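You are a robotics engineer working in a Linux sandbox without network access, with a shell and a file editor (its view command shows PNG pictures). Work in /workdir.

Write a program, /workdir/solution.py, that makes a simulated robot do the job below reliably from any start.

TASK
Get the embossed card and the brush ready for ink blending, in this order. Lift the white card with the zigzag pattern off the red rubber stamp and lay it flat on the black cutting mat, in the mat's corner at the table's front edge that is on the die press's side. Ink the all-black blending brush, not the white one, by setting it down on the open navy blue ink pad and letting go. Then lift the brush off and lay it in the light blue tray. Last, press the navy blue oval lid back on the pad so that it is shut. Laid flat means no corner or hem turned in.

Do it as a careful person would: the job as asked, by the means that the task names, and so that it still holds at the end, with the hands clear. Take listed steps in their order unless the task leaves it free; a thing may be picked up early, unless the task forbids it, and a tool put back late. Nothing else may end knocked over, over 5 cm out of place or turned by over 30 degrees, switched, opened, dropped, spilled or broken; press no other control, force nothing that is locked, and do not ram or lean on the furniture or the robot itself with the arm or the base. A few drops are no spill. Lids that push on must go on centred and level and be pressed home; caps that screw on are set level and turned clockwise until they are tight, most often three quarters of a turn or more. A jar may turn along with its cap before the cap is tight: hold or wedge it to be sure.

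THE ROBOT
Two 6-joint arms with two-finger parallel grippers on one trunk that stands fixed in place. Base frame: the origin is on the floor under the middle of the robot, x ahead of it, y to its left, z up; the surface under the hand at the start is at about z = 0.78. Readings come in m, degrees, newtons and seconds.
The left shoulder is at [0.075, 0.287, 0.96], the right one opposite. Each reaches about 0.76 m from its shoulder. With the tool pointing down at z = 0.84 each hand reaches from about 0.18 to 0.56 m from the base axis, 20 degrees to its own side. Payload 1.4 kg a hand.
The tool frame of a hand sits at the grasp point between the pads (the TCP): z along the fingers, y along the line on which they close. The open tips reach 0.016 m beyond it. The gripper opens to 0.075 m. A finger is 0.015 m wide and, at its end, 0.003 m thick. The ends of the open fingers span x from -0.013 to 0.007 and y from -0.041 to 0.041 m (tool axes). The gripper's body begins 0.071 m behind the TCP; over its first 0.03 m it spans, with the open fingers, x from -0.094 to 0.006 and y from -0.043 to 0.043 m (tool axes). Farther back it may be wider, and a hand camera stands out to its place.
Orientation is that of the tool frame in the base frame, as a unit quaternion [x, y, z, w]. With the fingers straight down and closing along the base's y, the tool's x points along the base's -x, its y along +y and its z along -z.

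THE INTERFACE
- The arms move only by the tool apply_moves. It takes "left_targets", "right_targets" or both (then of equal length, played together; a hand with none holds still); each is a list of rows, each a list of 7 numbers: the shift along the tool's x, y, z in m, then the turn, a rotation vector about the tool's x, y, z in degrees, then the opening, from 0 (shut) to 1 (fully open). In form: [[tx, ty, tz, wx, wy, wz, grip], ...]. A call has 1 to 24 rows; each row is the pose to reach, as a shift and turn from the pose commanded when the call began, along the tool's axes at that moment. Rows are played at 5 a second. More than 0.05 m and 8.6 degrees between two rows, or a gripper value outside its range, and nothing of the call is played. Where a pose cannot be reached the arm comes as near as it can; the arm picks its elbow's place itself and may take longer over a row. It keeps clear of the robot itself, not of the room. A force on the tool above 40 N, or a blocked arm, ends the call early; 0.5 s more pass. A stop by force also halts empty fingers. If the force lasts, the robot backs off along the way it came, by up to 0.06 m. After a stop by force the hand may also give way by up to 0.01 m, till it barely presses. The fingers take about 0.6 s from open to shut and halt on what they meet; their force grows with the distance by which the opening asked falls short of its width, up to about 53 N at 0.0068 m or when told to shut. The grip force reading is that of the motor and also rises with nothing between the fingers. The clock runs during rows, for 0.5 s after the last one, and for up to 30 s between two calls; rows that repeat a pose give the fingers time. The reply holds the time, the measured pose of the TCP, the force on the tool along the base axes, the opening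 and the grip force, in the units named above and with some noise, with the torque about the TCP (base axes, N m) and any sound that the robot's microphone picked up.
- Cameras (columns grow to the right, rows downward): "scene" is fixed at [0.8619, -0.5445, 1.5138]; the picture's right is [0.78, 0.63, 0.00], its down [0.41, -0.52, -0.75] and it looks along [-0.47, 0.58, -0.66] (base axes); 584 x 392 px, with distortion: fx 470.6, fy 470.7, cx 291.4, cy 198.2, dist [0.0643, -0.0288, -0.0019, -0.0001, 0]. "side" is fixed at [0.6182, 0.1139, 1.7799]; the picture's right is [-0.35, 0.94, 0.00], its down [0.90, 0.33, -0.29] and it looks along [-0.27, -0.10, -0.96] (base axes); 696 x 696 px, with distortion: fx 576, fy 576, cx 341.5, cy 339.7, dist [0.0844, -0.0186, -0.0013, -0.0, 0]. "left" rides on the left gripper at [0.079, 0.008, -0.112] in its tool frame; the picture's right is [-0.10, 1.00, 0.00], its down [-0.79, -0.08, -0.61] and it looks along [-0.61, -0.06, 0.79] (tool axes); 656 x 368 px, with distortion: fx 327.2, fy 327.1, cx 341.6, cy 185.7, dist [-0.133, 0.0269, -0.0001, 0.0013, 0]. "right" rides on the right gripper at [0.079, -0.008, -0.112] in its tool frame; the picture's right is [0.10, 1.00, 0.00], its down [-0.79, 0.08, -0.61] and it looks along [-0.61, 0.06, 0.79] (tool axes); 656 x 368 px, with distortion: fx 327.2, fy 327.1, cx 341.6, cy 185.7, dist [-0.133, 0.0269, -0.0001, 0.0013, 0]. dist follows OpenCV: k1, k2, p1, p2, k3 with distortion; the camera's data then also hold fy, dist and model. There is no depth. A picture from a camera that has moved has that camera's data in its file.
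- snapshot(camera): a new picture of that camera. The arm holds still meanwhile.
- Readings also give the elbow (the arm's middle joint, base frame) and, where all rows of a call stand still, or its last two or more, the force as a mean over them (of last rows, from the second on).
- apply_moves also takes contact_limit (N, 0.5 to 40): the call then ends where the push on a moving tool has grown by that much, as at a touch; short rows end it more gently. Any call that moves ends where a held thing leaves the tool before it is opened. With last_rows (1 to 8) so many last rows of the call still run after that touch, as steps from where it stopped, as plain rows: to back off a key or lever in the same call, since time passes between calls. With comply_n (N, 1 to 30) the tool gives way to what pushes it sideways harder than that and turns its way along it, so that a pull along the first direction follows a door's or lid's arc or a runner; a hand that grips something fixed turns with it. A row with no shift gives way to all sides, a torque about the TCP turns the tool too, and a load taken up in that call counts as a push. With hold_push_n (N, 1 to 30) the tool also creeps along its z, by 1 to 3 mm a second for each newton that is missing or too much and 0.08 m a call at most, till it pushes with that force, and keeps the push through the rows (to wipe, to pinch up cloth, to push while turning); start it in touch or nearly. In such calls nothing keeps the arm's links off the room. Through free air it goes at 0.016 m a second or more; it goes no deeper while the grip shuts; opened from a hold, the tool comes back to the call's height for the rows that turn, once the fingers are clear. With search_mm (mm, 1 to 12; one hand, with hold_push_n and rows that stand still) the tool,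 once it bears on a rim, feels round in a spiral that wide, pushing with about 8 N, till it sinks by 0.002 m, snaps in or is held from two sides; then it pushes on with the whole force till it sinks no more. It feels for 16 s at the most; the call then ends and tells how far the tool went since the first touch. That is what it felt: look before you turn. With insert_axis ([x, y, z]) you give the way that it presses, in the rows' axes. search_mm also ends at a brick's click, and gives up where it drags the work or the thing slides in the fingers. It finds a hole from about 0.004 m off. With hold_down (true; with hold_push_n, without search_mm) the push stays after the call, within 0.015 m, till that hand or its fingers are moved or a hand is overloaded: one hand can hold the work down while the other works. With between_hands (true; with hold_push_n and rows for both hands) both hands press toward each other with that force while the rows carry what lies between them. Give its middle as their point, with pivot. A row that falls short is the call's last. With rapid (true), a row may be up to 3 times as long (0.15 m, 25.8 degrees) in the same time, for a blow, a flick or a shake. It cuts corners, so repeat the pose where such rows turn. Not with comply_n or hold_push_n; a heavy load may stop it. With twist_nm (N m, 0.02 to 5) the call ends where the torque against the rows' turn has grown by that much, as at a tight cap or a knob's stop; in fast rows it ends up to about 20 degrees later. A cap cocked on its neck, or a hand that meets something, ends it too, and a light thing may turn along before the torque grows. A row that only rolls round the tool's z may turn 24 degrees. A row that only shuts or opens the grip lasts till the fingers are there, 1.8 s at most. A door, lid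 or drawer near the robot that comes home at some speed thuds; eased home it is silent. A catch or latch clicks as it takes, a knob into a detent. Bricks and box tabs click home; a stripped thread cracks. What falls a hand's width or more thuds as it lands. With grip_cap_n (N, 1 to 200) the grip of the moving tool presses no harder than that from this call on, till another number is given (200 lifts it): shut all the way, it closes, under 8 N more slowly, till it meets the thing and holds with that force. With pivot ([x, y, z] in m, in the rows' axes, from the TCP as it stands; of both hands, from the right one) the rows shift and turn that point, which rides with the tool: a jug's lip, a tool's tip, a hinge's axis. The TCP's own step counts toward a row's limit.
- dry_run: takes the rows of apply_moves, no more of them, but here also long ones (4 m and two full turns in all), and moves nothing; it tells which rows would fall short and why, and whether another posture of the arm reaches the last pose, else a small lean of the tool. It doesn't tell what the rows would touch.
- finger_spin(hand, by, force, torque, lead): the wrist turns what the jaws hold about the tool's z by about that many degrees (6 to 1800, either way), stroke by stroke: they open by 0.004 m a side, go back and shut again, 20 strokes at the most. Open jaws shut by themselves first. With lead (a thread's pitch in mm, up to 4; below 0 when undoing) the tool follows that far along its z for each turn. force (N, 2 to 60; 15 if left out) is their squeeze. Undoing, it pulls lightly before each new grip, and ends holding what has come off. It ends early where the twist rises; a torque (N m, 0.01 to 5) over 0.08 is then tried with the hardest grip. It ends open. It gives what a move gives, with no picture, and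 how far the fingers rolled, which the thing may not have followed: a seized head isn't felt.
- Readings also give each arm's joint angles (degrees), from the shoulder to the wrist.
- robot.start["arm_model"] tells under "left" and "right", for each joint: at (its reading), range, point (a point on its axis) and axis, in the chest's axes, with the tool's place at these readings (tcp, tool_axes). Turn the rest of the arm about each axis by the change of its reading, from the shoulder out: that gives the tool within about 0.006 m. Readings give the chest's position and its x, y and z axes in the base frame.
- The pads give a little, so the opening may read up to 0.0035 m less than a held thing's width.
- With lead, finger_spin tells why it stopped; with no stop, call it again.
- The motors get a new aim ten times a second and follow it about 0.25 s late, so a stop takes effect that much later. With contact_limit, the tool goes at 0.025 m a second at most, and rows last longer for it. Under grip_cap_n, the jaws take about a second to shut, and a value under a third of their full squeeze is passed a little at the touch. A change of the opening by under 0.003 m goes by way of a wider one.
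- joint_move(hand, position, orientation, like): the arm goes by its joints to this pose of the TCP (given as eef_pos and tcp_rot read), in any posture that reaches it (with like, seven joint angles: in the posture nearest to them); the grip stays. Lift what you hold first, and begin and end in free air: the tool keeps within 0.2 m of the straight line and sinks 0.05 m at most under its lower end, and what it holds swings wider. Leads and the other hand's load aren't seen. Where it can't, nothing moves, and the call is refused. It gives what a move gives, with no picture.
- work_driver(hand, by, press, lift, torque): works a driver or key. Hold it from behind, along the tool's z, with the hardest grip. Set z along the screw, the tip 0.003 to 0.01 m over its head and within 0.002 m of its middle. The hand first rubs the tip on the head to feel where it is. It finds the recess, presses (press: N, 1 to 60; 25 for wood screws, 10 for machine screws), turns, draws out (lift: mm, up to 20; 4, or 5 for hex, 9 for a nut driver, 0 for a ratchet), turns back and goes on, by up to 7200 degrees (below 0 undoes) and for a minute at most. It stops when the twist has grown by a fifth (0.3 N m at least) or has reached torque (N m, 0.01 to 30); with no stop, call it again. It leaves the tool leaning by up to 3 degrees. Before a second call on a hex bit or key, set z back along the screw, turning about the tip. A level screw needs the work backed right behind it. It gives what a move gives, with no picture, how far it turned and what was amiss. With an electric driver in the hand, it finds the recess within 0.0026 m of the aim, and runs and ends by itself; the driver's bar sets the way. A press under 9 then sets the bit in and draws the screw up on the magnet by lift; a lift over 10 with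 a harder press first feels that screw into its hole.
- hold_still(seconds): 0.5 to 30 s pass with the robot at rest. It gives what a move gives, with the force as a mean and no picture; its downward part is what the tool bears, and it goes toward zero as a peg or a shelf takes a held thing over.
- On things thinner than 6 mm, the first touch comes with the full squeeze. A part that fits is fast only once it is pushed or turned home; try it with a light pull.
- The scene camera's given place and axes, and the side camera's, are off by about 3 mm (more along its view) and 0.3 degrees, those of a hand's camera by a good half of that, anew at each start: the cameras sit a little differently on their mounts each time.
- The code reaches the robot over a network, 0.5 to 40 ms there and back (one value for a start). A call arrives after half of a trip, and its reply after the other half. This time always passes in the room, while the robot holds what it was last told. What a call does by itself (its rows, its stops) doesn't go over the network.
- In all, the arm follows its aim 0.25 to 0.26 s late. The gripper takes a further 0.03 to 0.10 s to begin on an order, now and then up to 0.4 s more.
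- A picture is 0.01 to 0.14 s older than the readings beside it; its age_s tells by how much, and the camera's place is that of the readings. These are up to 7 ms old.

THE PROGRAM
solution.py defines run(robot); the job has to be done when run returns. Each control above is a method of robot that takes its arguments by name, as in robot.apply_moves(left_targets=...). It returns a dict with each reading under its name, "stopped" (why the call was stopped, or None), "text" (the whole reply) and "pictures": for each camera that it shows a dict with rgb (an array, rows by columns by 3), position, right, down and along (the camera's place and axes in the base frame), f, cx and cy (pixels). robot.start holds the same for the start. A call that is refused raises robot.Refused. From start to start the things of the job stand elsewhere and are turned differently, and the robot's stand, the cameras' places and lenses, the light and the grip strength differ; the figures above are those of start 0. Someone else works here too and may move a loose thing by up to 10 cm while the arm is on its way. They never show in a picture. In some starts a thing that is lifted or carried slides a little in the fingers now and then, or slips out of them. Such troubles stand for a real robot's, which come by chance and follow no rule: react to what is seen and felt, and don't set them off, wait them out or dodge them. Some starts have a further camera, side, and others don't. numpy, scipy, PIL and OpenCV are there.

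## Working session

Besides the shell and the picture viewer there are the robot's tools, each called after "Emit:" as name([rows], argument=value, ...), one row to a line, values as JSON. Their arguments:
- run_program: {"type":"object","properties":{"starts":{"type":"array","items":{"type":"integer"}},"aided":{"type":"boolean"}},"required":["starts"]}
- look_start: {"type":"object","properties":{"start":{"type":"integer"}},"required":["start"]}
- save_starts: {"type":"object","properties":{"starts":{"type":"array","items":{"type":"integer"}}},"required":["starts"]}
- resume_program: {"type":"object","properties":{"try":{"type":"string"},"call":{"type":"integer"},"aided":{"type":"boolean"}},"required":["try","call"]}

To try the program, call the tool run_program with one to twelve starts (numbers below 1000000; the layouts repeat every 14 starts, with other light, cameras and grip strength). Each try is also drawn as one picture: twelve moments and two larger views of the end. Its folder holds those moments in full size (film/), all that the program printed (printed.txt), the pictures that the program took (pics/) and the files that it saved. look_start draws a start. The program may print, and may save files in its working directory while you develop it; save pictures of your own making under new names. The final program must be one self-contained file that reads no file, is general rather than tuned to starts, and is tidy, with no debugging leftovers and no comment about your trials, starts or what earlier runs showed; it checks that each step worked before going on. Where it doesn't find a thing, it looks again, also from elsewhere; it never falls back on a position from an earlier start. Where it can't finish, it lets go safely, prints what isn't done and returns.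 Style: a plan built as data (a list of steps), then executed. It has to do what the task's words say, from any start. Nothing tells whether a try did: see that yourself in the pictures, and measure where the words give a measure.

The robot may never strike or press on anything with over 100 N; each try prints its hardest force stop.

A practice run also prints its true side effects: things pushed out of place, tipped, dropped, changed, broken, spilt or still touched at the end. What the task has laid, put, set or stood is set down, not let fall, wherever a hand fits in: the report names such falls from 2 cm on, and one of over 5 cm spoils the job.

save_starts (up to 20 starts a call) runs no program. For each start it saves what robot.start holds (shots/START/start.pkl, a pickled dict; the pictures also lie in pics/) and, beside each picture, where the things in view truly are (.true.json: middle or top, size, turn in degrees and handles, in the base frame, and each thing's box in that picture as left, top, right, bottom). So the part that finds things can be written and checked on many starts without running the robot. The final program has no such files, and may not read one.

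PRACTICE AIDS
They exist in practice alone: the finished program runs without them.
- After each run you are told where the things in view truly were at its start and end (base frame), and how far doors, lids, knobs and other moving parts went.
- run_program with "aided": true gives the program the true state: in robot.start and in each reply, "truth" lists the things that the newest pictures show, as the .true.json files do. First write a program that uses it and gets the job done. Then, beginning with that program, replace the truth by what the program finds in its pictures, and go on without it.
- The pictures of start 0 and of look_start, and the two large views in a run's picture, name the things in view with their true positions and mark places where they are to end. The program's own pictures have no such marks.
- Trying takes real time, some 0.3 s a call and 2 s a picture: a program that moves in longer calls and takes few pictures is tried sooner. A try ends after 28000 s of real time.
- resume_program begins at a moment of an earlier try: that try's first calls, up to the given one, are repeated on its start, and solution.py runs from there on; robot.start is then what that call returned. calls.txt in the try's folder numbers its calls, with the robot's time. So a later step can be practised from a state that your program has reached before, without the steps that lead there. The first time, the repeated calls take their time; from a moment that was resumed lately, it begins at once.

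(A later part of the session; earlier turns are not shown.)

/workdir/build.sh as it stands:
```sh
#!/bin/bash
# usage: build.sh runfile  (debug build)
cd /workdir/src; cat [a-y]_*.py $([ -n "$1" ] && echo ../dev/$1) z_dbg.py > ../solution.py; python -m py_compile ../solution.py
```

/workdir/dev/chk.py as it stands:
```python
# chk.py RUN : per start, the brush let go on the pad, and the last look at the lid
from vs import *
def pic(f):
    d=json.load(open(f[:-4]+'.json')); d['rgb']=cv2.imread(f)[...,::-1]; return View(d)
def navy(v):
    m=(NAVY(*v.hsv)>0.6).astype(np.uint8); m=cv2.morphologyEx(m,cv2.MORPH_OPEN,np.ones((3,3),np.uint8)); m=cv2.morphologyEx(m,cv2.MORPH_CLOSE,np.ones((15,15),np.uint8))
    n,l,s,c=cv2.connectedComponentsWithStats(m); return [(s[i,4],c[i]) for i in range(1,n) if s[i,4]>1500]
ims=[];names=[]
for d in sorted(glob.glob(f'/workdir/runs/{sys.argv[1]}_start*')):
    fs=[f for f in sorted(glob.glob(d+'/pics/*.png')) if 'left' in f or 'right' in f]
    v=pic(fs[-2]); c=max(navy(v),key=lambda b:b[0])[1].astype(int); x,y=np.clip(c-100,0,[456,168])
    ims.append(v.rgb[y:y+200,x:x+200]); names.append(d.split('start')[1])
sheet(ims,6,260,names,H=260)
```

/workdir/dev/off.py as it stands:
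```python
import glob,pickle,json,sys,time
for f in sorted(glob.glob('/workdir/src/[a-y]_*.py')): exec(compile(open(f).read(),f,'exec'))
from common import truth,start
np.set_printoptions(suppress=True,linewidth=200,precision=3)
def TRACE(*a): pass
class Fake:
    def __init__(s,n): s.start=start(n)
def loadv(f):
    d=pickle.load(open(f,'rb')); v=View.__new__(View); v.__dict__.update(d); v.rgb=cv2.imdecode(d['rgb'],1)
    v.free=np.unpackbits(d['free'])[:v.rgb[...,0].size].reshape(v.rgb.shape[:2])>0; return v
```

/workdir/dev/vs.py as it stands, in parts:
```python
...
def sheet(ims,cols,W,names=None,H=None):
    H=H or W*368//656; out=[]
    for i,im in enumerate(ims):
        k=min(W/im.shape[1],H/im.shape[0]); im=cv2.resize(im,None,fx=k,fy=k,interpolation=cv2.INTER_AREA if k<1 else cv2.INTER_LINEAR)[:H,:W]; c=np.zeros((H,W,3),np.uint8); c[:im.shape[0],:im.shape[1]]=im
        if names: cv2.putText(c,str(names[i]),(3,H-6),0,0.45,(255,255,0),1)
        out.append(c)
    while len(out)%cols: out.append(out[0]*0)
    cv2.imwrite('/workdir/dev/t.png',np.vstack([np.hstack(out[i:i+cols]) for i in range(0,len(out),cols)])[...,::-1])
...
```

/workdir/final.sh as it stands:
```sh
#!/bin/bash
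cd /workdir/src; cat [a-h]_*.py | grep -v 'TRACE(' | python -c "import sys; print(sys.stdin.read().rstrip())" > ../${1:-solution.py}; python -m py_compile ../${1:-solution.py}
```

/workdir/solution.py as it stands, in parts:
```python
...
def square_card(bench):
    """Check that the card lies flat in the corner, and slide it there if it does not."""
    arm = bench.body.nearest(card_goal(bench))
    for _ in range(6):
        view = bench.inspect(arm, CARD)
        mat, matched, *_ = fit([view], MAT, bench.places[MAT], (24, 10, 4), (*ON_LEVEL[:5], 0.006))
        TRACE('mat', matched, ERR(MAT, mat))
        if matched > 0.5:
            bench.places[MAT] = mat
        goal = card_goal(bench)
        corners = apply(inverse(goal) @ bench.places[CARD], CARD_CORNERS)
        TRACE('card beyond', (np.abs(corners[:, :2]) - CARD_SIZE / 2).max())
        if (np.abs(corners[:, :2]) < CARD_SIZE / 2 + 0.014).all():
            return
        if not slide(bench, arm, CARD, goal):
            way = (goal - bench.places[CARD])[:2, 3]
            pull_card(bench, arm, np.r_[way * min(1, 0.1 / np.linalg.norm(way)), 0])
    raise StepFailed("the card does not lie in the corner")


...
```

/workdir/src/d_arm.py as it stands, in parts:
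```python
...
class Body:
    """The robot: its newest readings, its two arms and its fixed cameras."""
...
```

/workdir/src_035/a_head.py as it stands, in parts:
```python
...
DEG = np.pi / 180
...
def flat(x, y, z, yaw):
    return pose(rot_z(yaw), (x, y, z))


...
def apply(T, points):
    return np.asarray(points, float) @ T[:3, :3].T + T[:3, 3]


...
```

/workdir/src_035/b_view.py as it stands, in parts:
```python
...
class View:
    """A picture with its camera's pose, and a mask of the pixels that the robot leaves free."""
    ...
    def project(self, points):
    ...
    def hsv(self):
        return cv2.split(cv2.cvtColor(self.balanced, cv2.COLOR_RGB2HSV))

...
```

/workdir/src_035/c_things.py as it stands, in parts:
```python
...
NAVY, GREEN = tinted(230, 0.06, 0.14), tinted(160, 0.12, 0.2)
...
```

```bash
cd /workdir/dev; python ms3.py 041 2; for d in ../runs/041*; do echo $d " GLIDE" $(grep GLIDE $d/out.txt | awk '{printf "%s ",$4}'); echo "   " $(grep -o 'card beyond.*\|MESS' $d/out.txt | sed 's/card beyond//; s/] //' | cut -c1-7); done; cd ..; ./final.sh && python dev/lint.py solution.py; awk 'length>100' solution.py; wc -l solution.py; cp -r src src_041; cp solution.py dev/final_042.py
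```

```text
041_start101 _side 0.02mm/4.1 0.07mm/4.1
041_start108 _side 0.03mm/1.5 0.01mm/1.6
041_start52 _side 0.03mm/2.3 0.03mm/2.2
041_start55 _side 0.02mm/3.1 0.02mm/3.1
../runs/041_start101  GLIDE 3.8 1.8 3.4 2.4 1.3 1.3 0.8 0.6 1.0
    0.0052 MESS 0.0267 0.0237 0.0190 0.0161 0.0129
../runs/041_start108  GLIDE 0.4 2.1 3.3 4.5 3.0 0.6 0.6 0.9 0.6
    0.0228 0.0074 MESS 0.0236 0.0072
../runs/041_start52  GLIDE 0.8 2.4 3.6 4.1 2.1 0.9 0.8 0.7 0.4
    0.0064 MESS 0.0276 0.0133
../runs/041_start55  GLIDE 3.6 4.0 2.8 1.7 1.7 -0.1 1.8 0.9 1.2
    0.0088 MESS 0.0308 0.0132
undefined set()
1830 solution.py
```

Emit:
run_program(starts=[112,113,114,115,116,117,118,119,120,121,122,123])

```text
start 112: the program ran to its end; ended at 354 s after 253 calls; force stops 0; side effects: none; picture: runs/042_start112/film.png
truly, at the start (base frame, m): zigzag card middle [0.742, 0.069, 0.789], its own corners [[0.654, 0.069, 0.789], [0.72, -0.016, 0.788], [0.831, 0.07, 0.789], [0.764, 0.155, 0.789]], 100% lying open; near left corner of the cutting mat top [0.555, 0.105, 0.782], turned -90.0 degrees; blending brush middle [0.287, 0.129, 0.792], turned 76.0 degrees; ink pad middle [0.389, -0.036, 0.787], turned -116.0 degrees; powder tray top [0.257, -0.319, 0.783], turned -98.0 degrees; ink pad lid middle [0.26, -0.1, 0.786], turned -90.0 degrees; heat tool switch middle [0.517, -0.178, 0.838], slid to 0.0 (shut 0.0, open 0.01); powder tray middle [0.257, -0.319, 0.791], turned -98.0 degrees; heat tool middle [0.546, -0.122, 0.808], turned 62.0 degrees; heat tool stand middle [0.543, -0.129, 0.793], turned to -0.0 degrees (shut 0.0, open 80.0); clear press plate middle [0.485, 0.318, 0.781], turned -88.0 degrees; opal powder jar middle [0.675, -0.218, 0.799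], turned -152.0 degrees; graph paper middle [0.702, -0.128, 0.783], its own corners [[0.63, 0.024, 0.783], [0.574, -0.237, 0.783], [0.774, -0.28, 0.783], [0.83, -0.019, 0.783]], 100% lying open; cutting mat middle [0.706, -0.102, 0.781], turned -90.0 degrees
truly, at the end (base frame, m): zigzag card middle [0.56, 0.109, 0.783], its own corners [[0.51, 0.036, 0.783], [0.617, 0.042, 0.783], [0.61, 0.182, 0.783], [0.502, 0.176, 0.783]], 100% lying open; near left corner of the cutting mat top [0.555, 0.105, 0.782], turned -90.0 degrees; blending brush middle [0.256, -0.319, 0.796], turned -71.0 degrees; ink pad middle [0.391, -0.037, 0.787], turned -115.0 degrees; powder tray top [0.257, -0.319, 0.783], turned -98.0 degrees; powder tray middle [0.257, -0.319, 0.791], turned -98.0 degrees; heatproof tile middle [0.508, -0.505, 0.783], turned -90.0 degrees; clear press plate middle [0.485, 0.318, 0.781], turned -88.0 degrees; card offcut middle [0.54, 0.448, 0.78], its own corners [[0.491, 0.448, 0.78], [0.497, 0.425, 0.78], [0.589, 0.448, 0.78], [0.583, 0.471, 0.78]], 100% lying open; heat tool cord middle [0.495, -0.691, 0.785]
truly, parts that move: heat tool switch slides from 0 (shut) to 10 (open) mm: 0 at the start, 0 to 0 on the way, 0 at the end; heat tool stand turns from 0 (shut) to 80 (open) degrees: -0 at the start, -0 to -0 on the way, -0 at the end; die press crank turns from 0 (shut) to 1432 (open) degrees: 0 at the start, 0 to 0 on the way, 0 at the end; press bed slides from 0 (shut) to 270 (open) mm: 0 at the start, 0 to 0 on the way, 0 at the end
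Trying to set the black brush down on the ink pad: the black brush is not under the hand
All done.

start 113: the program ran to its end; ended at 297 s after 225 calls; force stops 0; side effects: none; picture: runs/042_start113/film.png
truly, at the start (base frame, m): zigzag card middle [0.742, 0.069, 0.789], its own corners [[0.654, 0.069, 0.789], [0.72, -0.016, 0.788], [0.831, 0.07, 0.789], [0.764, 0.155, 0.789]], 100% lying open; near left corner of the cutting mat top [0.555, 0.105, 0.782], turned -90.0 degrees; blending brush middle [0.245, 0.132, 0.792], turned -43.0 degrees; ink pad middle [0.401, -0.035, 0.787], turned 96.0 degrees; powder tray top [0.332, -0.323, 0.783], turned -167.0 degrees; ink pad lid middle [0.26, -0.1, 0.786], turned -90.0 degrees; powder tray middle [0.332, -0.323, 0.791], turned -167.0 degrees; heat tool switch middle [0.517, -0.178, 0.838], slid to 0.0 (shut 0.0, open 0.01); clear press plate middle [0.485, 0.318, 0.781], turned -88.0 degrees; heat tool middle [0.546, -0.122, 0.808], turned 62.0 degrees; heat tool stand middle [0.543, -0.129, 0.793], turned to -0.0 degrees (shut 0.0, open 80.0); card offcut middle [0.54, 0.448, 0.78], its own corners [[0.491, 0.448, 0.78], [0.497, 0.425, 0.78], [0.589, 0.448, 0.78], [0.583, 0.471, 0.78]], 100% lying open
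truly, at the end (base frame, m): zigzag card middle [0.559, 0.11, 0.783], its own corners [[0.505, 0.04, 0.783], [0.613, 0.04, 0.783], [0.613, 0.18, 0.783], [0.505, 0.18, 0.783]], 100% lying open; near left corner of the cutting mat top [0.555, 0.105, 0.782], turned -90.0 degrees; blending brush middle [0.334, -0.324, 0.796], turned -140.0 degrees; ink pad middle [0.402, -0.035, 0.787], turned 97.0 degrees; powder tray top [0.332, -0.324, 0.783], turned -167.0 degrees; powder tray middle [0.332, -0.324, 0.791], turned -167.0 degrees; heatproof tile middle [0.508, -0.505, 0.783], turned -90.0 degrees; clear press plate middle [0.485, 0.318, 0.781], turned -88.0 degrees; card offcut middle [0.54, 0.448, 0.78], its own corners [[0.491, 0.448, 0.78], [0.497, 0.425, 0.78], [0.589, 0.448, 0.78], [0.583, 0.471, 0.78]], 100% lying open; heat tool cord middle [0.495, -0.691, 0.785]
truly, parts that move: heat tool switch slides from 0 (shut) to 10 (open) mm: 0 at the start, 0 to 0 on the way, 0 at the end; heat tool stand turns from 0 (shut) to 80 (open) degrees: -0 at the start, -0 to -0 on the way, -0 at the end; press bed slides from 0 (shut) to 270 (open) mm: 0 at the start, 0 to 0 on the way, 0 at the end; die press crank turns from 0 (shut) to 1432 (open) degrees: 0 at the start, 0 to 0 on the way, 0 at the end
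All done.

start 114: the program ran to its end; ended at 320 s after 229 calls; force stops 0; side effects: none; picture: runs/042_start114/film.png
truly, at the start (base frame, m): zigzag card middle [0.742, 0.169, 0.789], its own corners [[0.654, 0.169, 0.789], [0.72, 0.084, 0.788], [0.831, 0.17, 0.789], [0.764, 0.255, 0.789]], 100% lying open; near left corner of the cutting mat top [0.555, 0.205, 0.782], turned -90.0 degrees; blending brush middle [0.294, 0.164, 0.792], turned -35.0 degrees; ink pad middle [0.386, 0.015, 0.787], turned -161.0 degrees; powder tray top [0.272, -0.265, 0.783], turned -99.0 degrees; ink pad lid middle [0.26, 0.0, 0.786], turned -90.0 degrees; powder tray middle [0.272, -0.265, 0.791], turned -99.0 degrees; heat tool switch middle [0.517, -0.078, 0.838], slid to 0.0 (shut 0.0, open 0.01); heat tool middle [0.546, -0.022, 0.808], turned 62.0 degrees; heat tool stand middle [0.543, -0.029, 0.793], turned to -0.0 degrees (shut 0.0, open 80.0); clear press plate middle [0.485, 0.418, 0.781], turned -88.0 degrees
truly, at the end (base frame, m): zigzag card middle [0.561, 0.208, 0.783], its own corners [[0.512, 0.135, 0.783], [0.62, 0.142, 0.783], [0.61, 0.282, 0.783], [0.502, 0.274, 0.783]], 100% lying open; near left corner of the cutting mat top [0.555, 0.205, 0.782], turned -90.0 degrees; blending brush middle [0.273, -0.266, 0.796], turned 109.0 degrees; ink pad middle [0.386, 0.014, 0.787], turned -160.0 degrees; powder tray top [0.272, -0.265, 0.783], turned -99.0 degrees; powder tray middle [0.272, -0.265, 0.791], turned -99.0 degrees; clear press plate middle [0.485, 0.418, 0.781], turned -88.0 degrees; heatproof tile middle [0.508, -0.405, 0.783], turned -90.0 degrees; heat tool cord middle [0.496, -0.591, 0.785]; card offcut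 middle [0.54, 0.548, 0.78], its own corners [[0.491, 0.548, 0.78], [0.497, 0.525, 0.78], [0.589, 0.548, 0.78], [0.583, 0.571, 0.78]], 100% lying open
truly, parts that move: heat tool switch slides from 0 (shut) to 10 (open) mm: 0 at the start, 0 to 0 on the way, 0 at the end; heat tool stand turns from 0 (shut) to 80 (open) degrees: -0 at the start, -0 to -0 on the way, -0 at the end; press bed slides from 0 (shut) to 270 (open) mm: 0 at the start, 0 to 0 on the way, 0 at the end
All done.

start 115: the program ran to its end; ended at 346 s after 270 calls; force stops 0; side effects: none; picture: runs/042_start115/film.png
truly, at the start (base frame, m): zigzag card middle [0.742, 0.069, 0.789], its own corners [[0.654, 0.069, 0.789], [0.72, -0.016, 0.788], [0.831, 0.07, 0.789], [0.764, 0.155, 0.789]], 100% lying open; near left corner of the cutting mat top [0.555, 0.105, 0.782], turned -90.0 degrees; blending brush middle [0.289, 0.082, 0.792], turned 49.0 degrees; ink pad middle [0.385, -0.067, 0.787], turned -98.0 degrees; powder tray top [0.29, -0.309, 0.783], turned 79.0 degrees; ink pad lid middle [0.26, -0.1, 0.786], turned -90.0 degrees; powder tray middle [0.29, -0.309, 0.791], turned 79.0 degrees; heat tool switch middle [0.517, -0.178, 0.838], slid to 0.0 (shut 0.0, open 0.01); heat tool middle [0.546, -0.122, 0.808], turned 62.0 degrees; heat tool stand middle [0.543, -0.129, 0.793], turned to -0.0 degrees (shut 0.0, open 80.0); clear press plate middle [0.485, 0.318, 0.781], turned -88.0 degrees; opal powder jar middle [0.675, -0.218, 0.799], turned -152.0 degrees
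truly, at the end (base frame, m): zigzag card middle [0.563, 0.107, 0.783], its own corners [[0.508, 0.037, 0.783], [0.616, 0.036, 0.783], [0.617, 0.176, 0.783], [0.509, 0.177, 0.783]], 100% lying open; near left corner of the cutting mat top [0.555, 0.105, 0.782], turned -90.0 degrees; blending brush middle [0.291, -0.309, 0.796], turned 106.0 degrees; ink pad middle [0.383, -0.068, 0.787], turned -98.0 degrees; powder tray top [0.29, -0.309, 0.783], turned 79.0 degrees; powder tray middle [0.29, -0.309, 0.791], turned 79.0 degrees; heatproof tile middle [0.508, -0.505, 0.783], turned -90.0 degrees; clear press plate middle [0.485, 0.318, 0.781], turned -88.0 degrees; card offcut middle [0.54, 0.448, 0.78], its own corners [[0.491, 0.448, 0.78], [0.497, 0.425, 0.78], [0.589, 0.448, 0.78], [0.583, 0.471, 0.78]], 100% lying open; heat tool cord middle [0.495, -0.691, 0.785]
truly, parts that move: heat tool switch slides from 0 (shut) to 10 (open) mm: 0 at the start, 0 to 0 on the way, 0 at the end; heat tool stand turns from 0 (shut) to 80 (open) degrees: -0 at the start, -0 to -0 on the way, -0 at the end; die press crank turns from 0 (shut) to 1432 (open) degrees: 0 at the start, 0 to 0 on the way, 0 at the end; press bed slides from 0 (shut) to 270 (open) mm: 0 at the start, 0 to 0 on the way, 0 at the end
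Trying to press the lid on the ink pad: the lid did not snap home
All done.

start 116: the program ran to its end; ended at 301 s after 221 calls; force stops 0; side effects: none; picture: runs/042_start116/film.png
truly, at the start (base frame, m): zigzag card middle [0.742, 0.069, 0.789], its own corners [[0.654, 0.069, 0.789], [0.72, -0.016, 0.788], [0.831, 0.07, 0.789], [0.764, 0.155, 0.789]], 100% lying open; near left corner of the cutting mat top [0.555, 0.105, 0.782], turned -90.0 degrees; blending brush middle [0.377, 0.118, 0.792], turned -15.0 degrees; ink pad middle [0.379, -0.069, 0.787], turned -16.0 degrees; powder tray top [0.302, -0.375, 0.783], turned 159.0 degrees; ink pad lid middle [0.26, -0.1, 0.786], turned -90.0 degrees; heat tool switch middle [0.517, -0.178, 0.838], slid to 0.0 (shut 0.0, open 0.01); powder tray middle [0.302, -0.375, 0.791], turned 159.0 degrees; heat tool middle [0.546, -0.122, 0.808], turned 62.0 degrees; heat tool stand middle [0.543, -0.129, 0.793], turned to -0.0 degrees (shut 0.0, open 80.0); clear press plate middle [0.485, 0.318, 0.781], turned -88.0 degrees; opal powder jar middle [0.675, -0.218, 0.799], turned -152.0 degrees; card offcut middle [0.54, 0.448, 0.78], its own corners [[0.491, 0.448, 0.78], [0.497, 0.425, 0.78], [0.589, 0.448, 0.78], [0.583, 0.471, 0.78]], 100% lying open
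truly, at the end (base frame, m): zigzag card middle [0.559, 0.111, 0.783], its own corners [[0.507, 0.039, 0.783], [0.615, 0.042, 0.783], [0.611, 0.182, 0.783], [0.503, 0.179, 0.783]], 100% lying open; near left corner of the cutting mat top [0.555, 0.105, 0.782], turned -90.0 degrees; blending brush middle [0.302, -0.376, 0.796], turned -176.0 degrees; ink pad middle [0.381, -0.07, 0.787], turned -18.0 degrees; powder tray top [0.302, -0.375, 0.783], turned 159.0 degrees; powder tray middle [0.302, -0.375, 0.791], turned 159.0 degrees; heatproof tile middle [0.508, -0.505, 0.783], turned -90.0 degrees; clear press plate middle [0.485, 0.318, 0.781], turned -88.0 degrees; card offcut middle [0.54, 0.448, 0.78], its own corners [[0.491, 0.448, 0.78], [0.497, 0.425, 0.78], [0.589, 0.448, 0.78], [0.583, 0.471, 0.78]], 100% lying open; heat tool cord middle [0.495, -0.691, 0.785]
truly, parts that move: heat tool switch slides from 0 (shut) to 10 (open) mm: 0 at the start, 0 to 0 on the way, 0 at the end; heat tool stand turns from 0 (shut) to 80 (open) degrees: -0 at the start, -0 to -0 on the way, -0 at the end; die press crank turns from 0 (shut) to 1432 (open) degrees: 0 at the start, 0 to 0 on the way, 0 at the end; press bed slides from 0 (shut) to 270 (open) mm: 0 at the start, 0 to 0 on the way, 0 at the end
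All done.

start 117: the program ran to its end; ended at 274 s after 208 calls; force stops 0; side effects: none; picture: runs/042_start117/film.png
truly, at the start (base frame, m): zigzag card middle [0.742, 0.069, 0.789], its own corners [[0.654, 0.069, 0.789], [0.72, -0.016, 0.788], [0.831, 0.07, 0.789], [0.764, 0.155, 0.789]], 100% lying open; near left corner of the cutting mat top [0.555, 0.105, 0.782], turned -90.0 degrees; blending brush middle [0.317, 0.049, 0.792], turned -33.0 degrees; ink pad middle [0.384, -0.169, 0.787], turned -117.0 degrees; powder tray top [0.294, -0.399, 0.783], turned -52.0 degrees; ink pad lid middle [0.26, -0.1, 0.786], turned -90.0 degrees; heat tool switch middle [0.517, -0.178, 0.838], slid to 0.0 (shut 0.0, open 0.01); heat tool middle [0.546, -0.122, 0.808], turned 62.0 degrees; heat tool stand middle [0.543, -0.129, 0.793], turned to -0.0 degrees (shut 0.0, open 80.0); powder tray middle [0.294, -0.399, 0.791], turned -52.0 degrees; clear press plate middle [0.485, 0.318, 0.781], turned -88.0 degrees; opal powder jar middle [0.675, -0.218, 0.799], turned -152.0 degrees
truly, at the end (base frame, m): zigzag card middle [0.559, 0.108, 0.783], its own corners [[0.506, 0.038, 0.783], [0.614, 0.039, 0.783], [0.613, 0.179, 0.783], [0.505, 0.177, 0.783]], 100% lying open; near left corner of the cutting mat top [0.555, 0.105, 0.782], turned -90.0 degrees; blending brush middle [0.294, -0.399, 0.796], turned 154.0 degrees; ink pad middle [0.384, -0.17, 0.787], turned -117.0 degrees; powder tray top [0.294, -0.399, 0.783], turned -52.0 degrees; powder tray middle [0.294, -0.399, 0.791], turned -52.0 degrees; heatproof tile middle [0.508, -0.505, 0.783], turned -90.0 degrees; clear press plate middle [0.485, 0.318, 0.781], turned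 -88.0 degrees; ink pad lid middle [0.384, -0.17, 0.792], turned -118.0 degrees; card offcut middle [0.54, 0.448, 0.78], its own corners [[0.491, 0.448, 0.78], [0.497, 0.425, 0.78], [0.589, 0.448, 0.78], [0.583, 0.471, 0.78]], 100% lying open; heat tool cord middle [0.495, -0.691, 0.785]
truly, parts that move: heat tool switch slides from 0 (shut) to 10 (open) mm: 0 at the start, 0 to 0 on the way, 0 at the end; heat tool stand turns from 0 (shut) to 80 (open) degrees: -0 at the start, -0 to -0 on the way, -0 at the end; die press crank turns from 0 (shut) to 1432 (open) degrees: 0 at the start, 0 to 0 on the way, 0 at the end; press bed slides from 0 (shut) to 270 (open) mm: 0 at the start, 0 to 0 on the way, 0 at the end
All done.

start 118: the program ran to its end; ended at 310 s after 237 calls; force stops 0; side effects: none; picture: runs/042_start118/film.png
truly, at the start (base frame, m): zigzag card middle [0.742, 0.069, 0.789], its own corners [[0.654, 0.069, 0.789], [0.72, -0.016, 0.788], [0.831, 0.07, 0.789], [0.764, 0.155, 0.789]], 100% lying open; near left corner of the cutting mat top [0.555, 0.105, 0.782], turned -90.0 degrees; blending brush middle [0.256, 0.149, 0.792], turned 39.0 degrees; ink pad middle [0.37, -0.126, 0.787], turned -96.0 degrees; powder tray top [0.298, -0.382, 0.783], turned 11.0 degrees; ink pad lid middle [0.26, -0.1, 0.786], turned -90.0 degrees; heat tool switch middle [0.517, -0.178, 0.838], slid to 0.0 (shut 0.0, open 0.01); powder tray middle [0.298, -0.382, 0.791], turned 11.0 degrees; heat tool middle [0.546, -0.122, 0.808], turned 62.0 degrees; heat tool stand middle [0.543, -0.129, 0.793], turned to -0.0 degrees (shut 0.0, open 80.0); clear press plate middle [0.485, 0.318, 0.781], turned -88.0 degrees; opal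 powder jar middle [0.675, -0.218, 0.799], turned -152.0 degrees; card offcut middle [0.54, 0.448, 0.78], its own corners [[0.491, 0.448, 0.78], [0.497, 0.425, 0.78], [0.589, 0.448, 0.78], [0.583, 0.471, 0.78]], 100% lying open
truly, at the end (base frame, m): zigzag card middle [0.565, 0.109, 0.783], its own corners [[0.51, 0.039, 0.783], [0.618, 0.039, 0.783], [0.619, 0.179, 0.783], [0.511, 0.179, 0.783]], 100% lying open; near left corner of the cutting mat top [0.555, 0.105, 0.782], turned -90.0 degrees; blending brush middle [0.298, -0.382, 0.796], turned 38.0 degrees; ink pad middle [0.37, -0.126, 0.787], turned -95.0 degrees; powder tray top [0.298, -0.382, 0.783], turned 11.0 degrees; powder tray middle [0.298, -0.382, 0.791], turned 11.0 degrees; heatproof tile middle [0.508, -0.505, 0.783], turned -90.0 degrees; clear press plate middle [0.485, 0.318, 0.781], turned -88.0 degrees; card offcut middle [0.54, 0.448, 0.78], its own corners [[0.491, 0.448, 0.78], [0.497, 0.425, 0.78], [0.589, 0.448, 0.78], [0.583, 0.471, 0.78]], 100% lying open; ink pad lid middle [0.37, -0.126, 0.792], turned -95.0 degrees; heat tool cord middle [0.495, -0.691, 0.785]
truly, parts that move: heat tool switch slides from 0 (shut) to 10 (open) mm: 0 at the start, 0 to 0 on the way, 0 at the end; heat tool stand turns from 0 (shut) to 80 (open) degrees: -0 at the start, -0 to -0 on the way, -0 at the end; die press crank turns from 0 (shut) to 1432 (open) degrees: 0 at the start, 0 to 0 on the way, 0 at the end; press bed slides from 0 (shut) to 270 (open) mm: 0 at the start, 0 to 0 on the way, 0 at the end
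Trying to set the black brush down on the ink pad: the black brush needs another grasp than was planned
All done.

start 119: the program ran to its end; ended at 355 s after 239 calls; force stops 0; side effects: none; picture: runs/042_start119/film.png
truly, at the start (base frame, m): zigzag card middle [0.742, 0.069, 0.789], its own corners [[0.654, 0.069, 0.789], [0.72, -0.016, 0.788], [0.831, 0.07, 0.789], [0.764, 0.155, 0.789]], 100% lying open; near left corner of the cutting mat top [0.555, 0.105, 0.782], turned -90.0 degrees; blending brush middle [0.337, 0.12, 0.792], turned 169.0 degrees; ink pad middle [0.381, -0.006, 0.787], turned -3.0 degrees; powder tray top [0.301, -0.413, 0.783], turned -23.0 degrees; ink pad lid middle [0.26, -0.1, 0.786], turned -90.0 degrees; heat tool switch middle [0.517, -0.178, 0.838], slid to 0.0 (shut 0.0, open 0.01); heat tool middle [0.546, -0.122, 0.808], turned 62.0 degrees; heat tool stand middle [0.543, -0.129, 0.793], turned to -0.0 degrees (shut 0.0, open 80.0); powder tray middle [0.301, -0.413, 0.791], turned -23.0 degrees; clear press plate middle [0.485, 0.318, 0.781], turned -88.0 degrees; opal powder jar middle [0.675, -0.218, 0.799], turned -152.0 degrees; card offcut middle [0.54, 0.448, 0.78], its own corners [[0.491, 0.448, 0.78], [0.497, 0.425, 0.78], [0.589, 0.448, 0.78], [0.583, 0.471, 0.78]], 100% lying open
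truly, at the end (base frame, m): zigzag card middle [0.56, 0.108, 0.783], its own corners [[0.505, 0.038, 0.783], [0.613, 0.037, 0.783], [0.614, 0.177, 0.783], [0.506, 0.178, 0.783]], 100% lying open; near left corner of the cutting mat top [0.555, 0.105, 0.782], turned -90.0 degrees; blending brush middle [0.296, -0.415, 0.796], turned 130.0 degrees; ink pad middle [0.381, -0.007, 0.787], turned -3.0 degrees; powder tray top [0.301, -0.413, 0.783], turned -23.0 degrees; powder tray middle [0.301, -0.413, 0.791], turned -23.0 degrees; heatproof tile middle [0.508, -0.505, 0.783], turned -90.0 degrees; clear press plate middle [0.485, 0.318, 0.781], turned -88.0 degrees; card offcut middle [0.54, 0.448, 0.78], its own corners [[0.491, 0.448, 0.78], [0.497, 0.425, 0.78], [0.589, 0.448, 0.78], [0.583, 0.471, 0.78]], 100% lying open; heat tool cord middle [0.495, -0.691, 0.785]
truly, parts that move: heat tool switch slides from 0 (shut) to 10 (open) mm: 0 at the start, 0 to 0 on the way, 0 at the end; heat tool stand turns from 0 (shut) to 80 (open) degrees: -0 at the start, -0 to -0 on the way, -0 at the end; die press crank turns from 0 (shut) to 1432 (open) degrees: 0 at the start, 0 to 0 on the way, 0 at the end; press bed slides from 0 (shut) to 270 (open) mm: 0 at the start, 0 to 0 on the way, 0 at the end
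Trying to set the black brush down on the ink pad: the black brush is not under the hand
Trying to set the black brush down on the ink pad: the black brush needs another grasp than was planned
All done.

start 120: the program ran to its end; ended at 260 s after 201 calls; force stops 0; side effects: none; picture: runs/042_start120/film.png
truly, at the start (base frame, m): zigzag card middle [0.792, 0.319, 0.789], its own corners [[0.704, 0.319, 0.789], [0.77, 0.234, 0.788], [0.881, 0.32, 0.789], [0.814, 0.405, 0.789]], 100% lying open; near left corner of the cutting mat top [0.605, 0.355, 0.782], turned -90.0 degrees; blending brush middle [0.421, 0.429, 0.792], turned -178.0 degrees; ink pad middle [0.457, 0.223, 0.787], turned -87.0 degrees; powder tray top [0.348, -0.106, 0.783], turned 60.0 degrees; heatproof tile middle [0.558, -0.255, 0.783], turned -90.0 degrees; powder tray middle [0.348, -0.106, 0.791], turned 60.0 degrees; heat tool cord middle [0.546, -0.441, 0.785]; ink pad lid middle [0.31, 0.15, 0.786], turned -90.0 degrees; blending brush middle [0.679, -0.298, 0.792], turned -94.0 degrees; card offcut middle [0.725, -0.45, 0.78], its own corners [[0.686, -0.42, 0.78], [0.677, -0.442, 0.78], [0.764, -0.48, 0.78], [0.773, -0.458, 0.78]], 100% lying open; heat tool switch middle [0.567, 0.072, 0.838], slid to 0.0 (shut 0.0, open 0.01); heat tool middle [0.596, 0.128, 0.808], turned 62.0 degrees; heat tool stand middle [0.593, 0.121, 0.793], turned to -0.0 degrees (shut 0.0, open 80.0)
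truly, at the end (base frame, m): zigzag card middle [0.605, 0.36, 0.783], its own corners [[0.559, 0.285, 0.783], [0.666, 0.296, 0.783], [0.651, 0.436, 0.783], [0.543, 0.424, 0.783]], 100% lying open; near left corner of the cutting mat top [0.605, 0.355, 0.782], turned -90.0 degrees; blending brush middle [0.348, -0.107, 0.796], turned 34.0 degrees; ink pad middle [0.456, 0.224, 0.787], turned -88.0 degrees; powder tray top [0.348, -0.106, 0.783], turned 60.0 degrees; ink pad lid middle [0.456, 0.224, 0.792], turned -87.0 degrees; heat tool cord middle [0.546, -0.441, 0.785]; clear press plate middle [0.535, 0.568, 0.781], turned -88.0 degrees; powder tray middle [0.348, -0.106, 0.791], turned 60.0 degrees
truly, parts that move: heat tool switch slides from 0 (shut) to 10 (open) mm: 0 at the start, 0 to 0 on the way, 0 at the end; heat tool stand turns from 0 (shut) to 80 (open) degrees: -0 at the start, -0 to -0 on the way, -0 at the end
All done.

start 121: the program ran to its end; ended at 317 s after 229 calls; force stops 0; side effects: none; picture: runs/042_start121/film.png
truly, at the start (base frame, m): zigzag card middle [0.742, 0.069, 0.789], its own corners [[0.654, 0.069, 0.789], [0.72, -0.016, 0.788], [0.831, 0.07, 0.789], [0.764, 0.155, 0.789]], 100% lying open; near left corner of the cutting mat top [0.555, 0.105, 0.782], turned -90.0 degrees; blending brush middle [0.388, 0.194, 0.792], turned -177.0 degrees; ink pad middle [0.368, -0.088, 0.787], turned -162.0 degrees; powder tray top [0.314, -0.334, 0.783], turned 59.0 degrees; ink pad lid middle [0.26, -0.1, 0.786], turned -90.0 degrees; heat tool switch middle [0.517, -0.178, 0.838], slid to 0.0 (shut 0.0, open 0.01); powder tray middle [0.314, -0.334, 0.791], turned 59.0 degrees; heat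 tool middle [0.546, -0.122, 0.808], turned 62.0 degrees; heat tool stand middle [0.543, -0.129, 0.793], turned to -0.0 degrees (shut 0.0, open 80.0); clear press plate middle [0.485, 0.318, 0.781], turned -88.0 degrees; opal powder jar middle [0.675, -0.218, 0.799], turned -152.0 degrees; graph paper middle [0.702, -0.128, 0.783], its own corners [[0.63, 0.024, 0.783], [0.574, -0.237, 0.783], [0.774, -0.28, 0.783], [0.83, -0.019, 0.783]], 100% lying open
truly, at the end (base frame, m): zigzag card middle [0.56, 0.108, 0.783], its own corners [[0.506, 0.038, 0.783], [0.614, 0.038, 0.783], [0.614, 0.178, 0.783], [0.506, 0.178, 0.783]], 100% lying open; near left corner of the cutting mat top [0.555, 0.105, 0.782], turned -90.0 degrees; blending brush middle [0.314, -0.33, 0.796], turned 86.0 degrees; ink pad middle [0.368, -0.088, 0.787], turned -162.0 degrees; powder tray top [0.314, -0.334, 0.783], turned 59.0 degrees; powder tray middle [0.314, -0.334, 0.791], turned 59.0 degrees; heatproof tile middle [0.508, -0.505, 0.783], turned -90.0 degrees; clear press plate middle [0.485, 0.318, 0.781], turned -88.0 degrees; card offcut middle [0.54, 0.448, 0.78], its own corners [[0.491, 0.448, 0.78], [0.497, 0.425, 0.78], [0.589, 0.448, 0.78], [0.583, 0.471, 0.78]], 100% lying open; heat tool cord middle [0.495, -0.691, 0.785]
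truly, parts that move: heat tool switch slides from 0 (shut) to 10 (open) mm: 0 at the start, 0 to 0 on the way, 0 at the end; heat tool stand turns from 0 (shut) to 80 (open) degrees: -0 at the start, -0 to -0 on the way, -0 at the end; press bed slides from 0 (shut) to 270 (open) mm: 0 at the start, 0 to 0 on the way, 0 at the end; die press crank turns from 0 (shut) to 1432 (open) degrees: 0 at the start, 0 to 0 on the way, 0 at the end
All done.

start 122: the program ran to its end; ended at 279 s after 219 calls; force stops 0; side effects: none; picture: runs/042_start122/film.png
truly, at the start (base frame, m): zigzag card middle [0.547, 0.574, 0.789], its own corners [[0.484, 0.511, 0.789], [0.592, 0.498, 0.788], [0.609, 0.637, 0.789], [0.501, 0.65, 0.789]], 100% lying open; near left corner of the cutting mat top [0.389, 0.467, 0.782], turned -45.0 degrees; blending brush middle [0.279, 0.375, 0.792], turned -63.0 degrees; ink pad middle [0.382, 0.252, 0.787], turned -50.0 degrees; powder tray top [0.507, -0.076, 0.783], turned 71.0 degrees; powder tray middle [0.507, -0.076, 0.791], turned 71.0 degrees; heat tool middle [0.543, 0.3, 0.808], turned 107.0 degrees; heat tool stand middle [0.546, 0.293, 0.793], turned to -0.0 degrees (shut 0.0, open 80.0); heat tool switch middle [0.562, 0.24, 0.838], slid to 0.0 (shut 0.0, open 0.01); clear press plate middle [0.189, 0.568, 0.781], turned -43.0 degrees; ink pad lid middle [0.325, 0.113, 0.786], turned -45.0 degrees; rubber background stamp middle [0.499, 0.6, 0.785], turned -38.0 degrees; cutting mat middle [0.642, 0.427, 0.781], turned -45.0 degrees; die storage board middle [0.325, 0.696, 0.781], turned -47.0 degrees; lattice cover die middle [0.327, 0.697, 0.782], turned -49.0 degrees; graph paper middle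 [0.657, 0.406, 0.783], its own corners [[0.499, 0.463, 0.783], [0.644, 0.238, 0.783], [0.816, 0.349, 0.783], [0.671, 0.574, 0.783]], 100% lying open
truly, at the end (base frame, m): zigzag card middle [0.385, 0.47, 0.783], its own corners [[0.406, 0.384, 0.783], [0.473, 0.468, 0.783], [0.364, 0.556, 0.783], [0.297, 0.471, 0.783]], 100% lying open; near left corner of the cutting mat top [0.389, 0.467, 0.782], turned -45.0 degrees; blending brush middle [0.507, -0.08, 0.796], turned 44.0 degrees; ink pad middle [0.382, 0.253, 0.787], turned -49.0 degrees; powder tray top [0.507, -0.076, 0.783], turned 71.0 degrees; clear press plate middle [0.189, 0.568, 0.781], turned -43.0 degrees; card offcut middle [0.136, 0.699, 0.78], its own corners [[0.101, 0.664, 0.78], [0.122, 0.652, 0.78], [0.171, 0.733, 0.78], [0.15, 0.746, 0.78]], 100% lying open; die storage board middle [0.325, 0.696, 0.781], turned -47.0 degrees; lattice cover die middle [0.327, 0.697, 0.782], turned -49.0 degrees; ink pad lid middle [0.382, 0.253, 0.792], turned -49.0 degrees; rubber background stamp middle [0.499, 0.6, 0.785], turned -38.0 degrees; die press crank middle [0.264, 0.853, 0.915], turned to 0.0 degrees (shut 0.0, open 1432.0); heat tool middle [0.543, 0.3, 0.808], turned 107.0 degrees; heat tool stand middle [0.546, 0.293, 0.793], turned to -0.0 degrees (shut 0.0, open 80.0); press bed middle [0.06, 0.866, 0.825], slid to 0.0 (shut 0.0, open 0.27)
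truly, parts that move: heat tool stand turns from 0 (shut) to 80 (open) degrees: -0 at the start, -0 to -0 on the way, -0 at the end; heat tool switch slides from 0 (shut) to 10 (open) mm: 0 at the start, 0 to 0 on the way, 0 at the end; die press crank turns from 0 (shut) to 1432 (open) degrees: 0 at the start, 0 to 0 on the way, 0 at the end; press bed slides from 0 (shut) to 270 (open) mm: 0 at the start, 0 to 0 on the way, 0 at the end
All done.

start 123: the program ran to its end; ended at 310 s after 234 calls; force stops 0; side effects: none; picture: runs/042_start123/film.png
truly, at the start (base frame, m): zigzag card middle [0.742, 0.069, 0.789], its own corners [[0.654, 0.069, 0.789], [0.72, -0.016, 0.788], [0.831, 0.07, 0.789], [0.764, 0.155, 0.789]], 100% lying open; near left corner of the cutting mat top [0.555, 0.105, 0.782], turned -90.0 degrees; blending brush middle [0.343, 0.177, 0.792], turned -162.0 degrees; ink pad middle [0.377, -0.055, 0.787], turned 120.0 degrees; powder tray top [0.346, -0.294, 0.783], turned -175.0 degrees; ink pad lid middle [0.26, -0.1, 0.786], turned -90.0 degrees; heat tool switch middle [0.517, -0.178, 0.838], slid to 0.0 (shut 0.0, open 0.01); powder tray middle [0.346, -0.294, 0.791], turned -175.0 degrees; heat tool middle [0.546, -0.122, 0.808], turned 62.0 degrees; heat tool stand middle [0.543, -0.129, 0.793], turned to -0.0 degrees (shut 0.0, open 80.0); clear press plate middle [0.485, 0.318, 0.781], turned -88.0 degrees; opal powder jar middle [0.675, -0.218, 0.799], turned -152.0 degrees; graph paper middle [0.702, -0.128, 0.783], its own corners [[0.63, 0.024, 0.783], [0.574, -0.237, 0.783], [0.774, -0.28, 0.783], [0.83, -0.019, 0.783]], 100% lying open; card offcut middle [0.54, 0.448, 0.78], its own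 corners [[0.491, 0.448, 0.78], [0.497, 0.425, 0.78], [0.589, 0.448, 0.78], [0.583, 0.471, 0.78]], 100% lying open; cutting mat middle [0.706, -0.102, 0.781], turned -90.0 degrees
truly, at the end (base frame, m): zigzag card middle [0.558, 0.108, 0.783], its own corners [[0.502, 0.039, 0.783], [0.61, 0.036, 0.783], [0.614, 0.176, 0.783], [0.506, 0.179, 0.783]], 100% lying open; near left corner of the cutting mat top [0.555, 0.105, 0.782], turned -90.0 degrees; blending brush middle [0.344, -0.291, 0.796], turned -149.0 degrees; ink pad middle [0.379, -0.054, 0.787], turned 120.0 degrees; powder tray top [0.346, -0.294, 0.783], turned -175.0 degrees; powder tray middle [0.346, -0.294, 0.791], turned -175.0 degrees; heatproof tile middle [0.508, -0.505, 0.783], turned -90.0 degrees; clear press plate middle [0.485, 0.318, 0.781], turned -88.0 degrees; card offcut middle [0.54, 0.448, 0.78], its own corners [[0.491, 0.448, 0.78], [0.497, 0.425, 0.78], [0.589, 0.448, 0.78], [0.583, 0.471, 0.78]], 100% lying open; heat tool cord middle [0.496, -0.691, 0.785]
truly, parts that move: heat tool switch slides from 0 (shut) to 10 (open) mm: 0 at the start, 0 to 0 on the way, 0 at the end; heat tool stand turns from 0 (shut) to 80 (open) degrees: -0 at the start, -0 to -0 on the way, -0 at the end; die press crank turns from 0 (shut) to 1432 (open) degrees: 0 at the start, 0 to 0 on the way, 0 at the end; press bed slides from 0 (shut) to 270 (open) mm: 0 at the start, 0 to 0 on the way, 0 at the end
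All done.
```

```bash
cd /workdir/dev; python ms3.py 042 1 | tr '\n' ';'; cat > pw2.py <<'EOF'
# pw2.py RUN : the heap in the last fixed picture of each try
from vs import *
def pic(f):
    d=json.load(open(f[:-4]+'.json')); d['rgb']=cv2.imread(f)[...,::-1]; return View(d)
ims=[];names=[]
for run in sorted(glob.glob(f'/workdir/runs/{sys.argv[1]}*')):
    lay=int(run.split('start')[1])%14
    M={2:flat(0.706,-0.002,0.782,0),8:flat(0.756,0.148,0.782,0),10:flat(0.642,0.427,0.782,45*DEG)}.get(lay,flat(0.706,-0.102,0.782,0))
    fs=sorted(glob.glob(run+'/pics/*_side.png')) or sorted(glob.glob(run+'/pics/*_scene.png'))
    v=pic(fs[-1]); xs=np.linspace(0.15,-0.25,140); ys=np.linspace(0.32,-0.25,200)
    P=apply(M,np.stack([*np.meshgrid(xs,ys,indexing='ij'),np.zeros((140,200))],-1))
    m=v.project(P.reshape(-1,3)).reshape(140,200,2).astype(np.float32)
    ims.append(cv2.remap(v.rgb,m[...,0],m[...,1],cv2.INTER_LINEAR)); names.append(run.split('start')[1]+' '+os.path.basename(fs[-1])[:3])
sheet(ims,6,200,names,H=140)
EOF
python pw2.py 042; cp t.png t2.png; sed -i 's/sheet(ims,6,260,names,H=260)/sheet(ims,6,200,names,H=200)/' chk.py; python chk.py 042; python -c "
import cv2,numpy as np
cv2.imwrite('t.png',np.vstack([cv2.imread('t2.png'),cv2.imread('t.png')]))"
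```

```text
042_start112 _side 0.02mm/2.7;042_start113 _side 0.04mm/3.0;042_start114 _side 0.01mm/0.8;042_start115 _side 0.03mm/4.0;042_start116 _side 0.11mm/3.2;042_start117 _side 0.10mm/3.0;042_start118 _side 0.05mm/3.6;042_start119 _side 0.01mm/2.8;042_start120 _side 0.00mm/2.6;042_start121 _side 0.02mm/3.1;042_start122 _side 0.05mm/2.5;042_start123 _side 0.06mm/2.7;
```

View /workdir/dev/t.png

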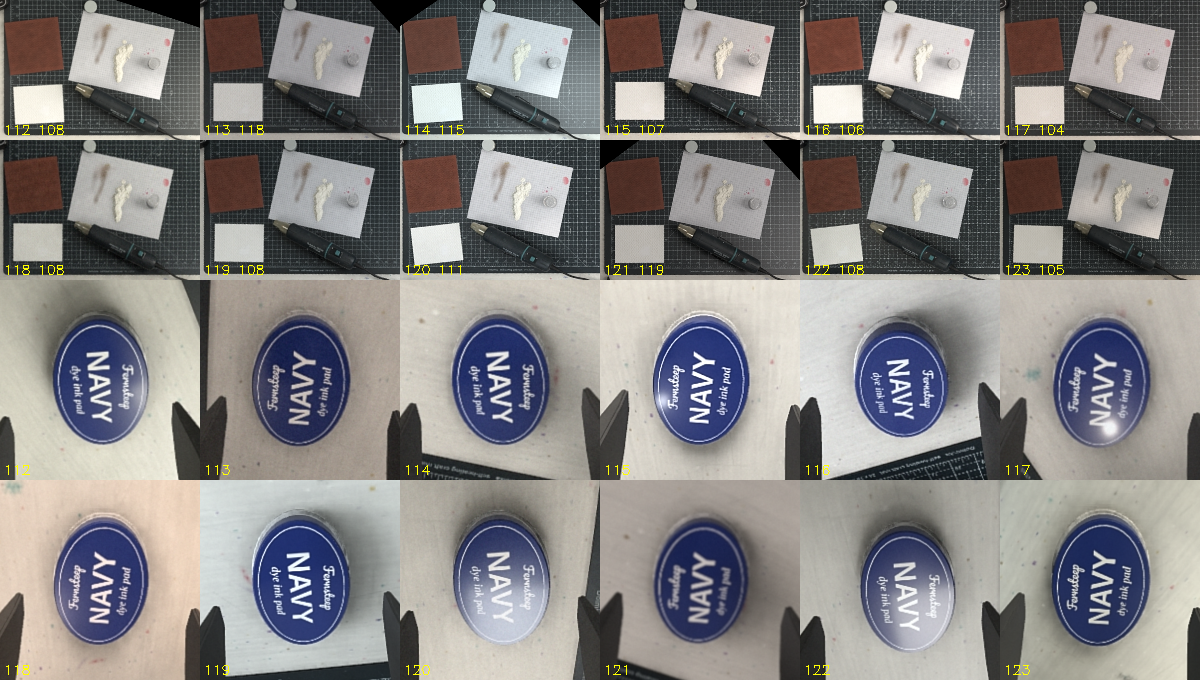

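```bash
cd /workdir/dev; cat > ink.py <<'EOF'
# ink.py RUN : per try, the hand picture that best shows something black on the navy felt; and the last film frame
from vs import *
ims=[];names=[];ends=[]
for d in sorted(glob.glob(f'/workdir/runs/{sys.argv[1]}_start*')):
    best=[]
    for f in [f for f in sorted(glob.glob(d+'/pics/*.png')) if 'left' in f or 'right' in f][8:]:
        j=json.load(open(f[:-4]+'.json')); j['rgb']=cv2.imread(f)[...,::-1]; v=View(j)
        m=cv2.morphologyEx((NAVY(*v.hsv)>0.6).astype(np.uint8),cv2.MORPH_OPEN,np.ones((3,3),np.uint8))
        n,l,s,c=cv2.connectedComponentsWithStats(cv2.morphologyEx(m,cv2.MORPH_CLOSE,np.ones((45,45),np.uint8)))
        for i in range(1,n):
            if s[i,4]<1800 or abs(c[i][0]-330)>130 or c[i][1]<35: continue
            h=np.zeros_like(m); cv2.fillConvexPoly(h,cv2.convexHull(np.argwhere(l==i)[:,::-1].astype(np.int32)),1)
            dark=((v.hsv[2]<0.3)&(m==0)&(h>0)).sum()/h.sum()
            if dark>0.15: best.append((f,v,c[i]))
    f,v,c=best[-2] if len(best)>2 else best[-1]
    x,y=np.clip(c.astype(int)-[150,110],0,[356,128]); ims.append(v.rgb[y:y+240,x:x+300]); names.append(d.split('start')[1]+' '+os.path.basename(f)[:5])
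    ends.append(cv2.imread(sorted(glob.glob(d+'/film/*.png'))[-1])[120:,100:540,::-1])
sheet(ends,6,240,None,H=153); e=cv2.imread('t.png')
sheet(ims,6,240,names,H=192); cv2.imwrite('t.png',np.vstack([cv2.imread('t.png'),e]))
EOF
python ink.py 042
```

```text
(no output)
```

View /workdir/dev/t.png

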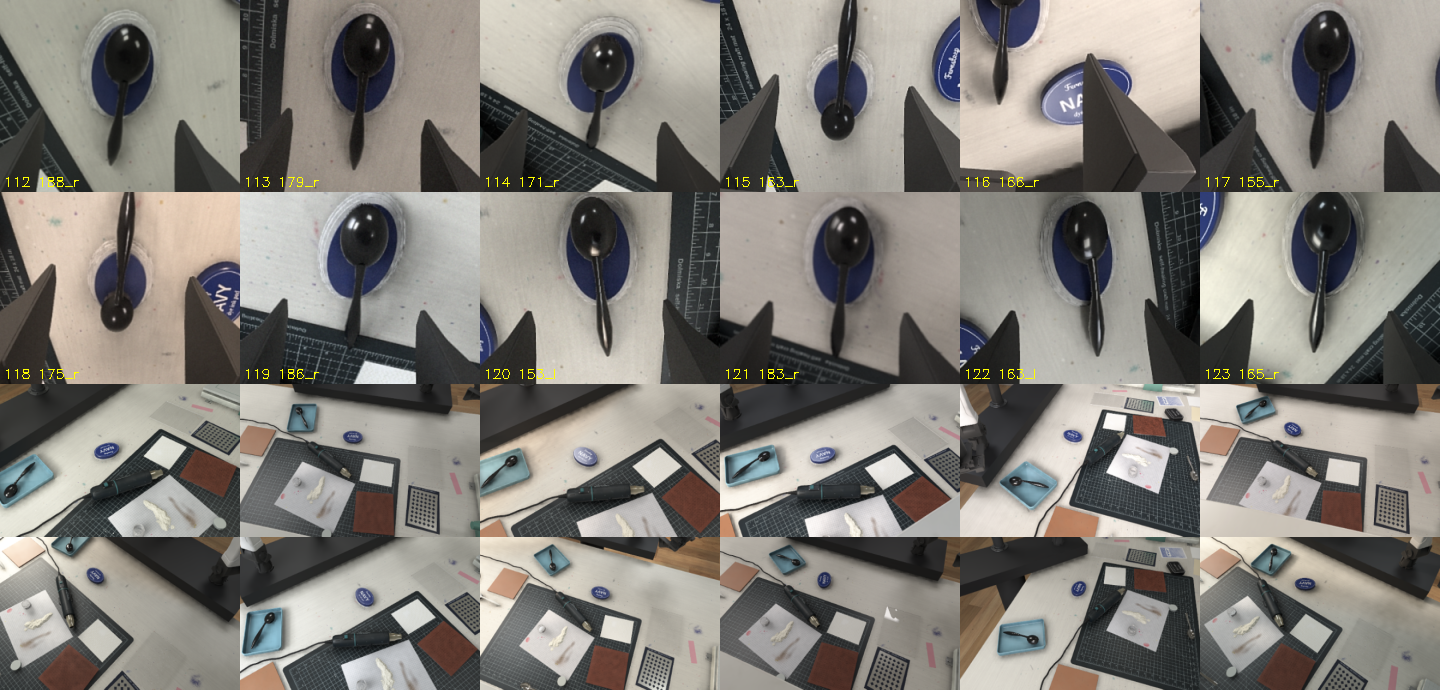

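```bash
cd /workdir; for d in runs/* shots/*; do ls $d/pics 2>/dev/null | grep -q side || echo -n "$d "; done; echo; grep -l "cameras *=\|'side'" dev/*.py | head; for d in runs/0[23]*; do if [ -f $d/out.txt ] && ! ls $d | grep -q side.pkl; then echo -n "${d#runs/} "; fi; done; echo; cmp solution.py dev/final_042.py && echo same; grep -n "TRACE\|ERR(\|open(\|start [0-9]" solution.py | head
```

```text
runs/020_start33 runs/024_start36 runs/031_start46 runs/034_start46 
dev/e1.py
dev/f.py
dev/final.py
dev/final_036.py
dev/final_042.py
dev/powder.py
dev/t13.py
dev/t14.py
dev/t32.py
dev/t43.py
020_start33 024_start36 031_start46 032_start36 032_start46 033_start46 034_start46 
same
```

```bash
cd /workdir && cat > dev/r_noside.py <<'EOF'


_init = Body.__init__
def _i(self, robot):
    _init(self, robot); self.cameras = ['scene']
Body.__init__ = _i
EOF
grep -n '"pictures"\|"side"' src/[a-h]_*.py; ./build.sh r_noside.py
```

```text
src/d_arm.py:182:        view = View(self.body.robot.snapshot(camera=self.side)["pictures"][self.side])
src/d_arm.py:403:        self.cameras = [name for name in ("side", "scene") if name in robot.start["pictures"]]
src/d_arm.py:418:        views = [View(self.robot.snapshot(camera=name)["pictures"][name]) for name in self.cameras]
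```

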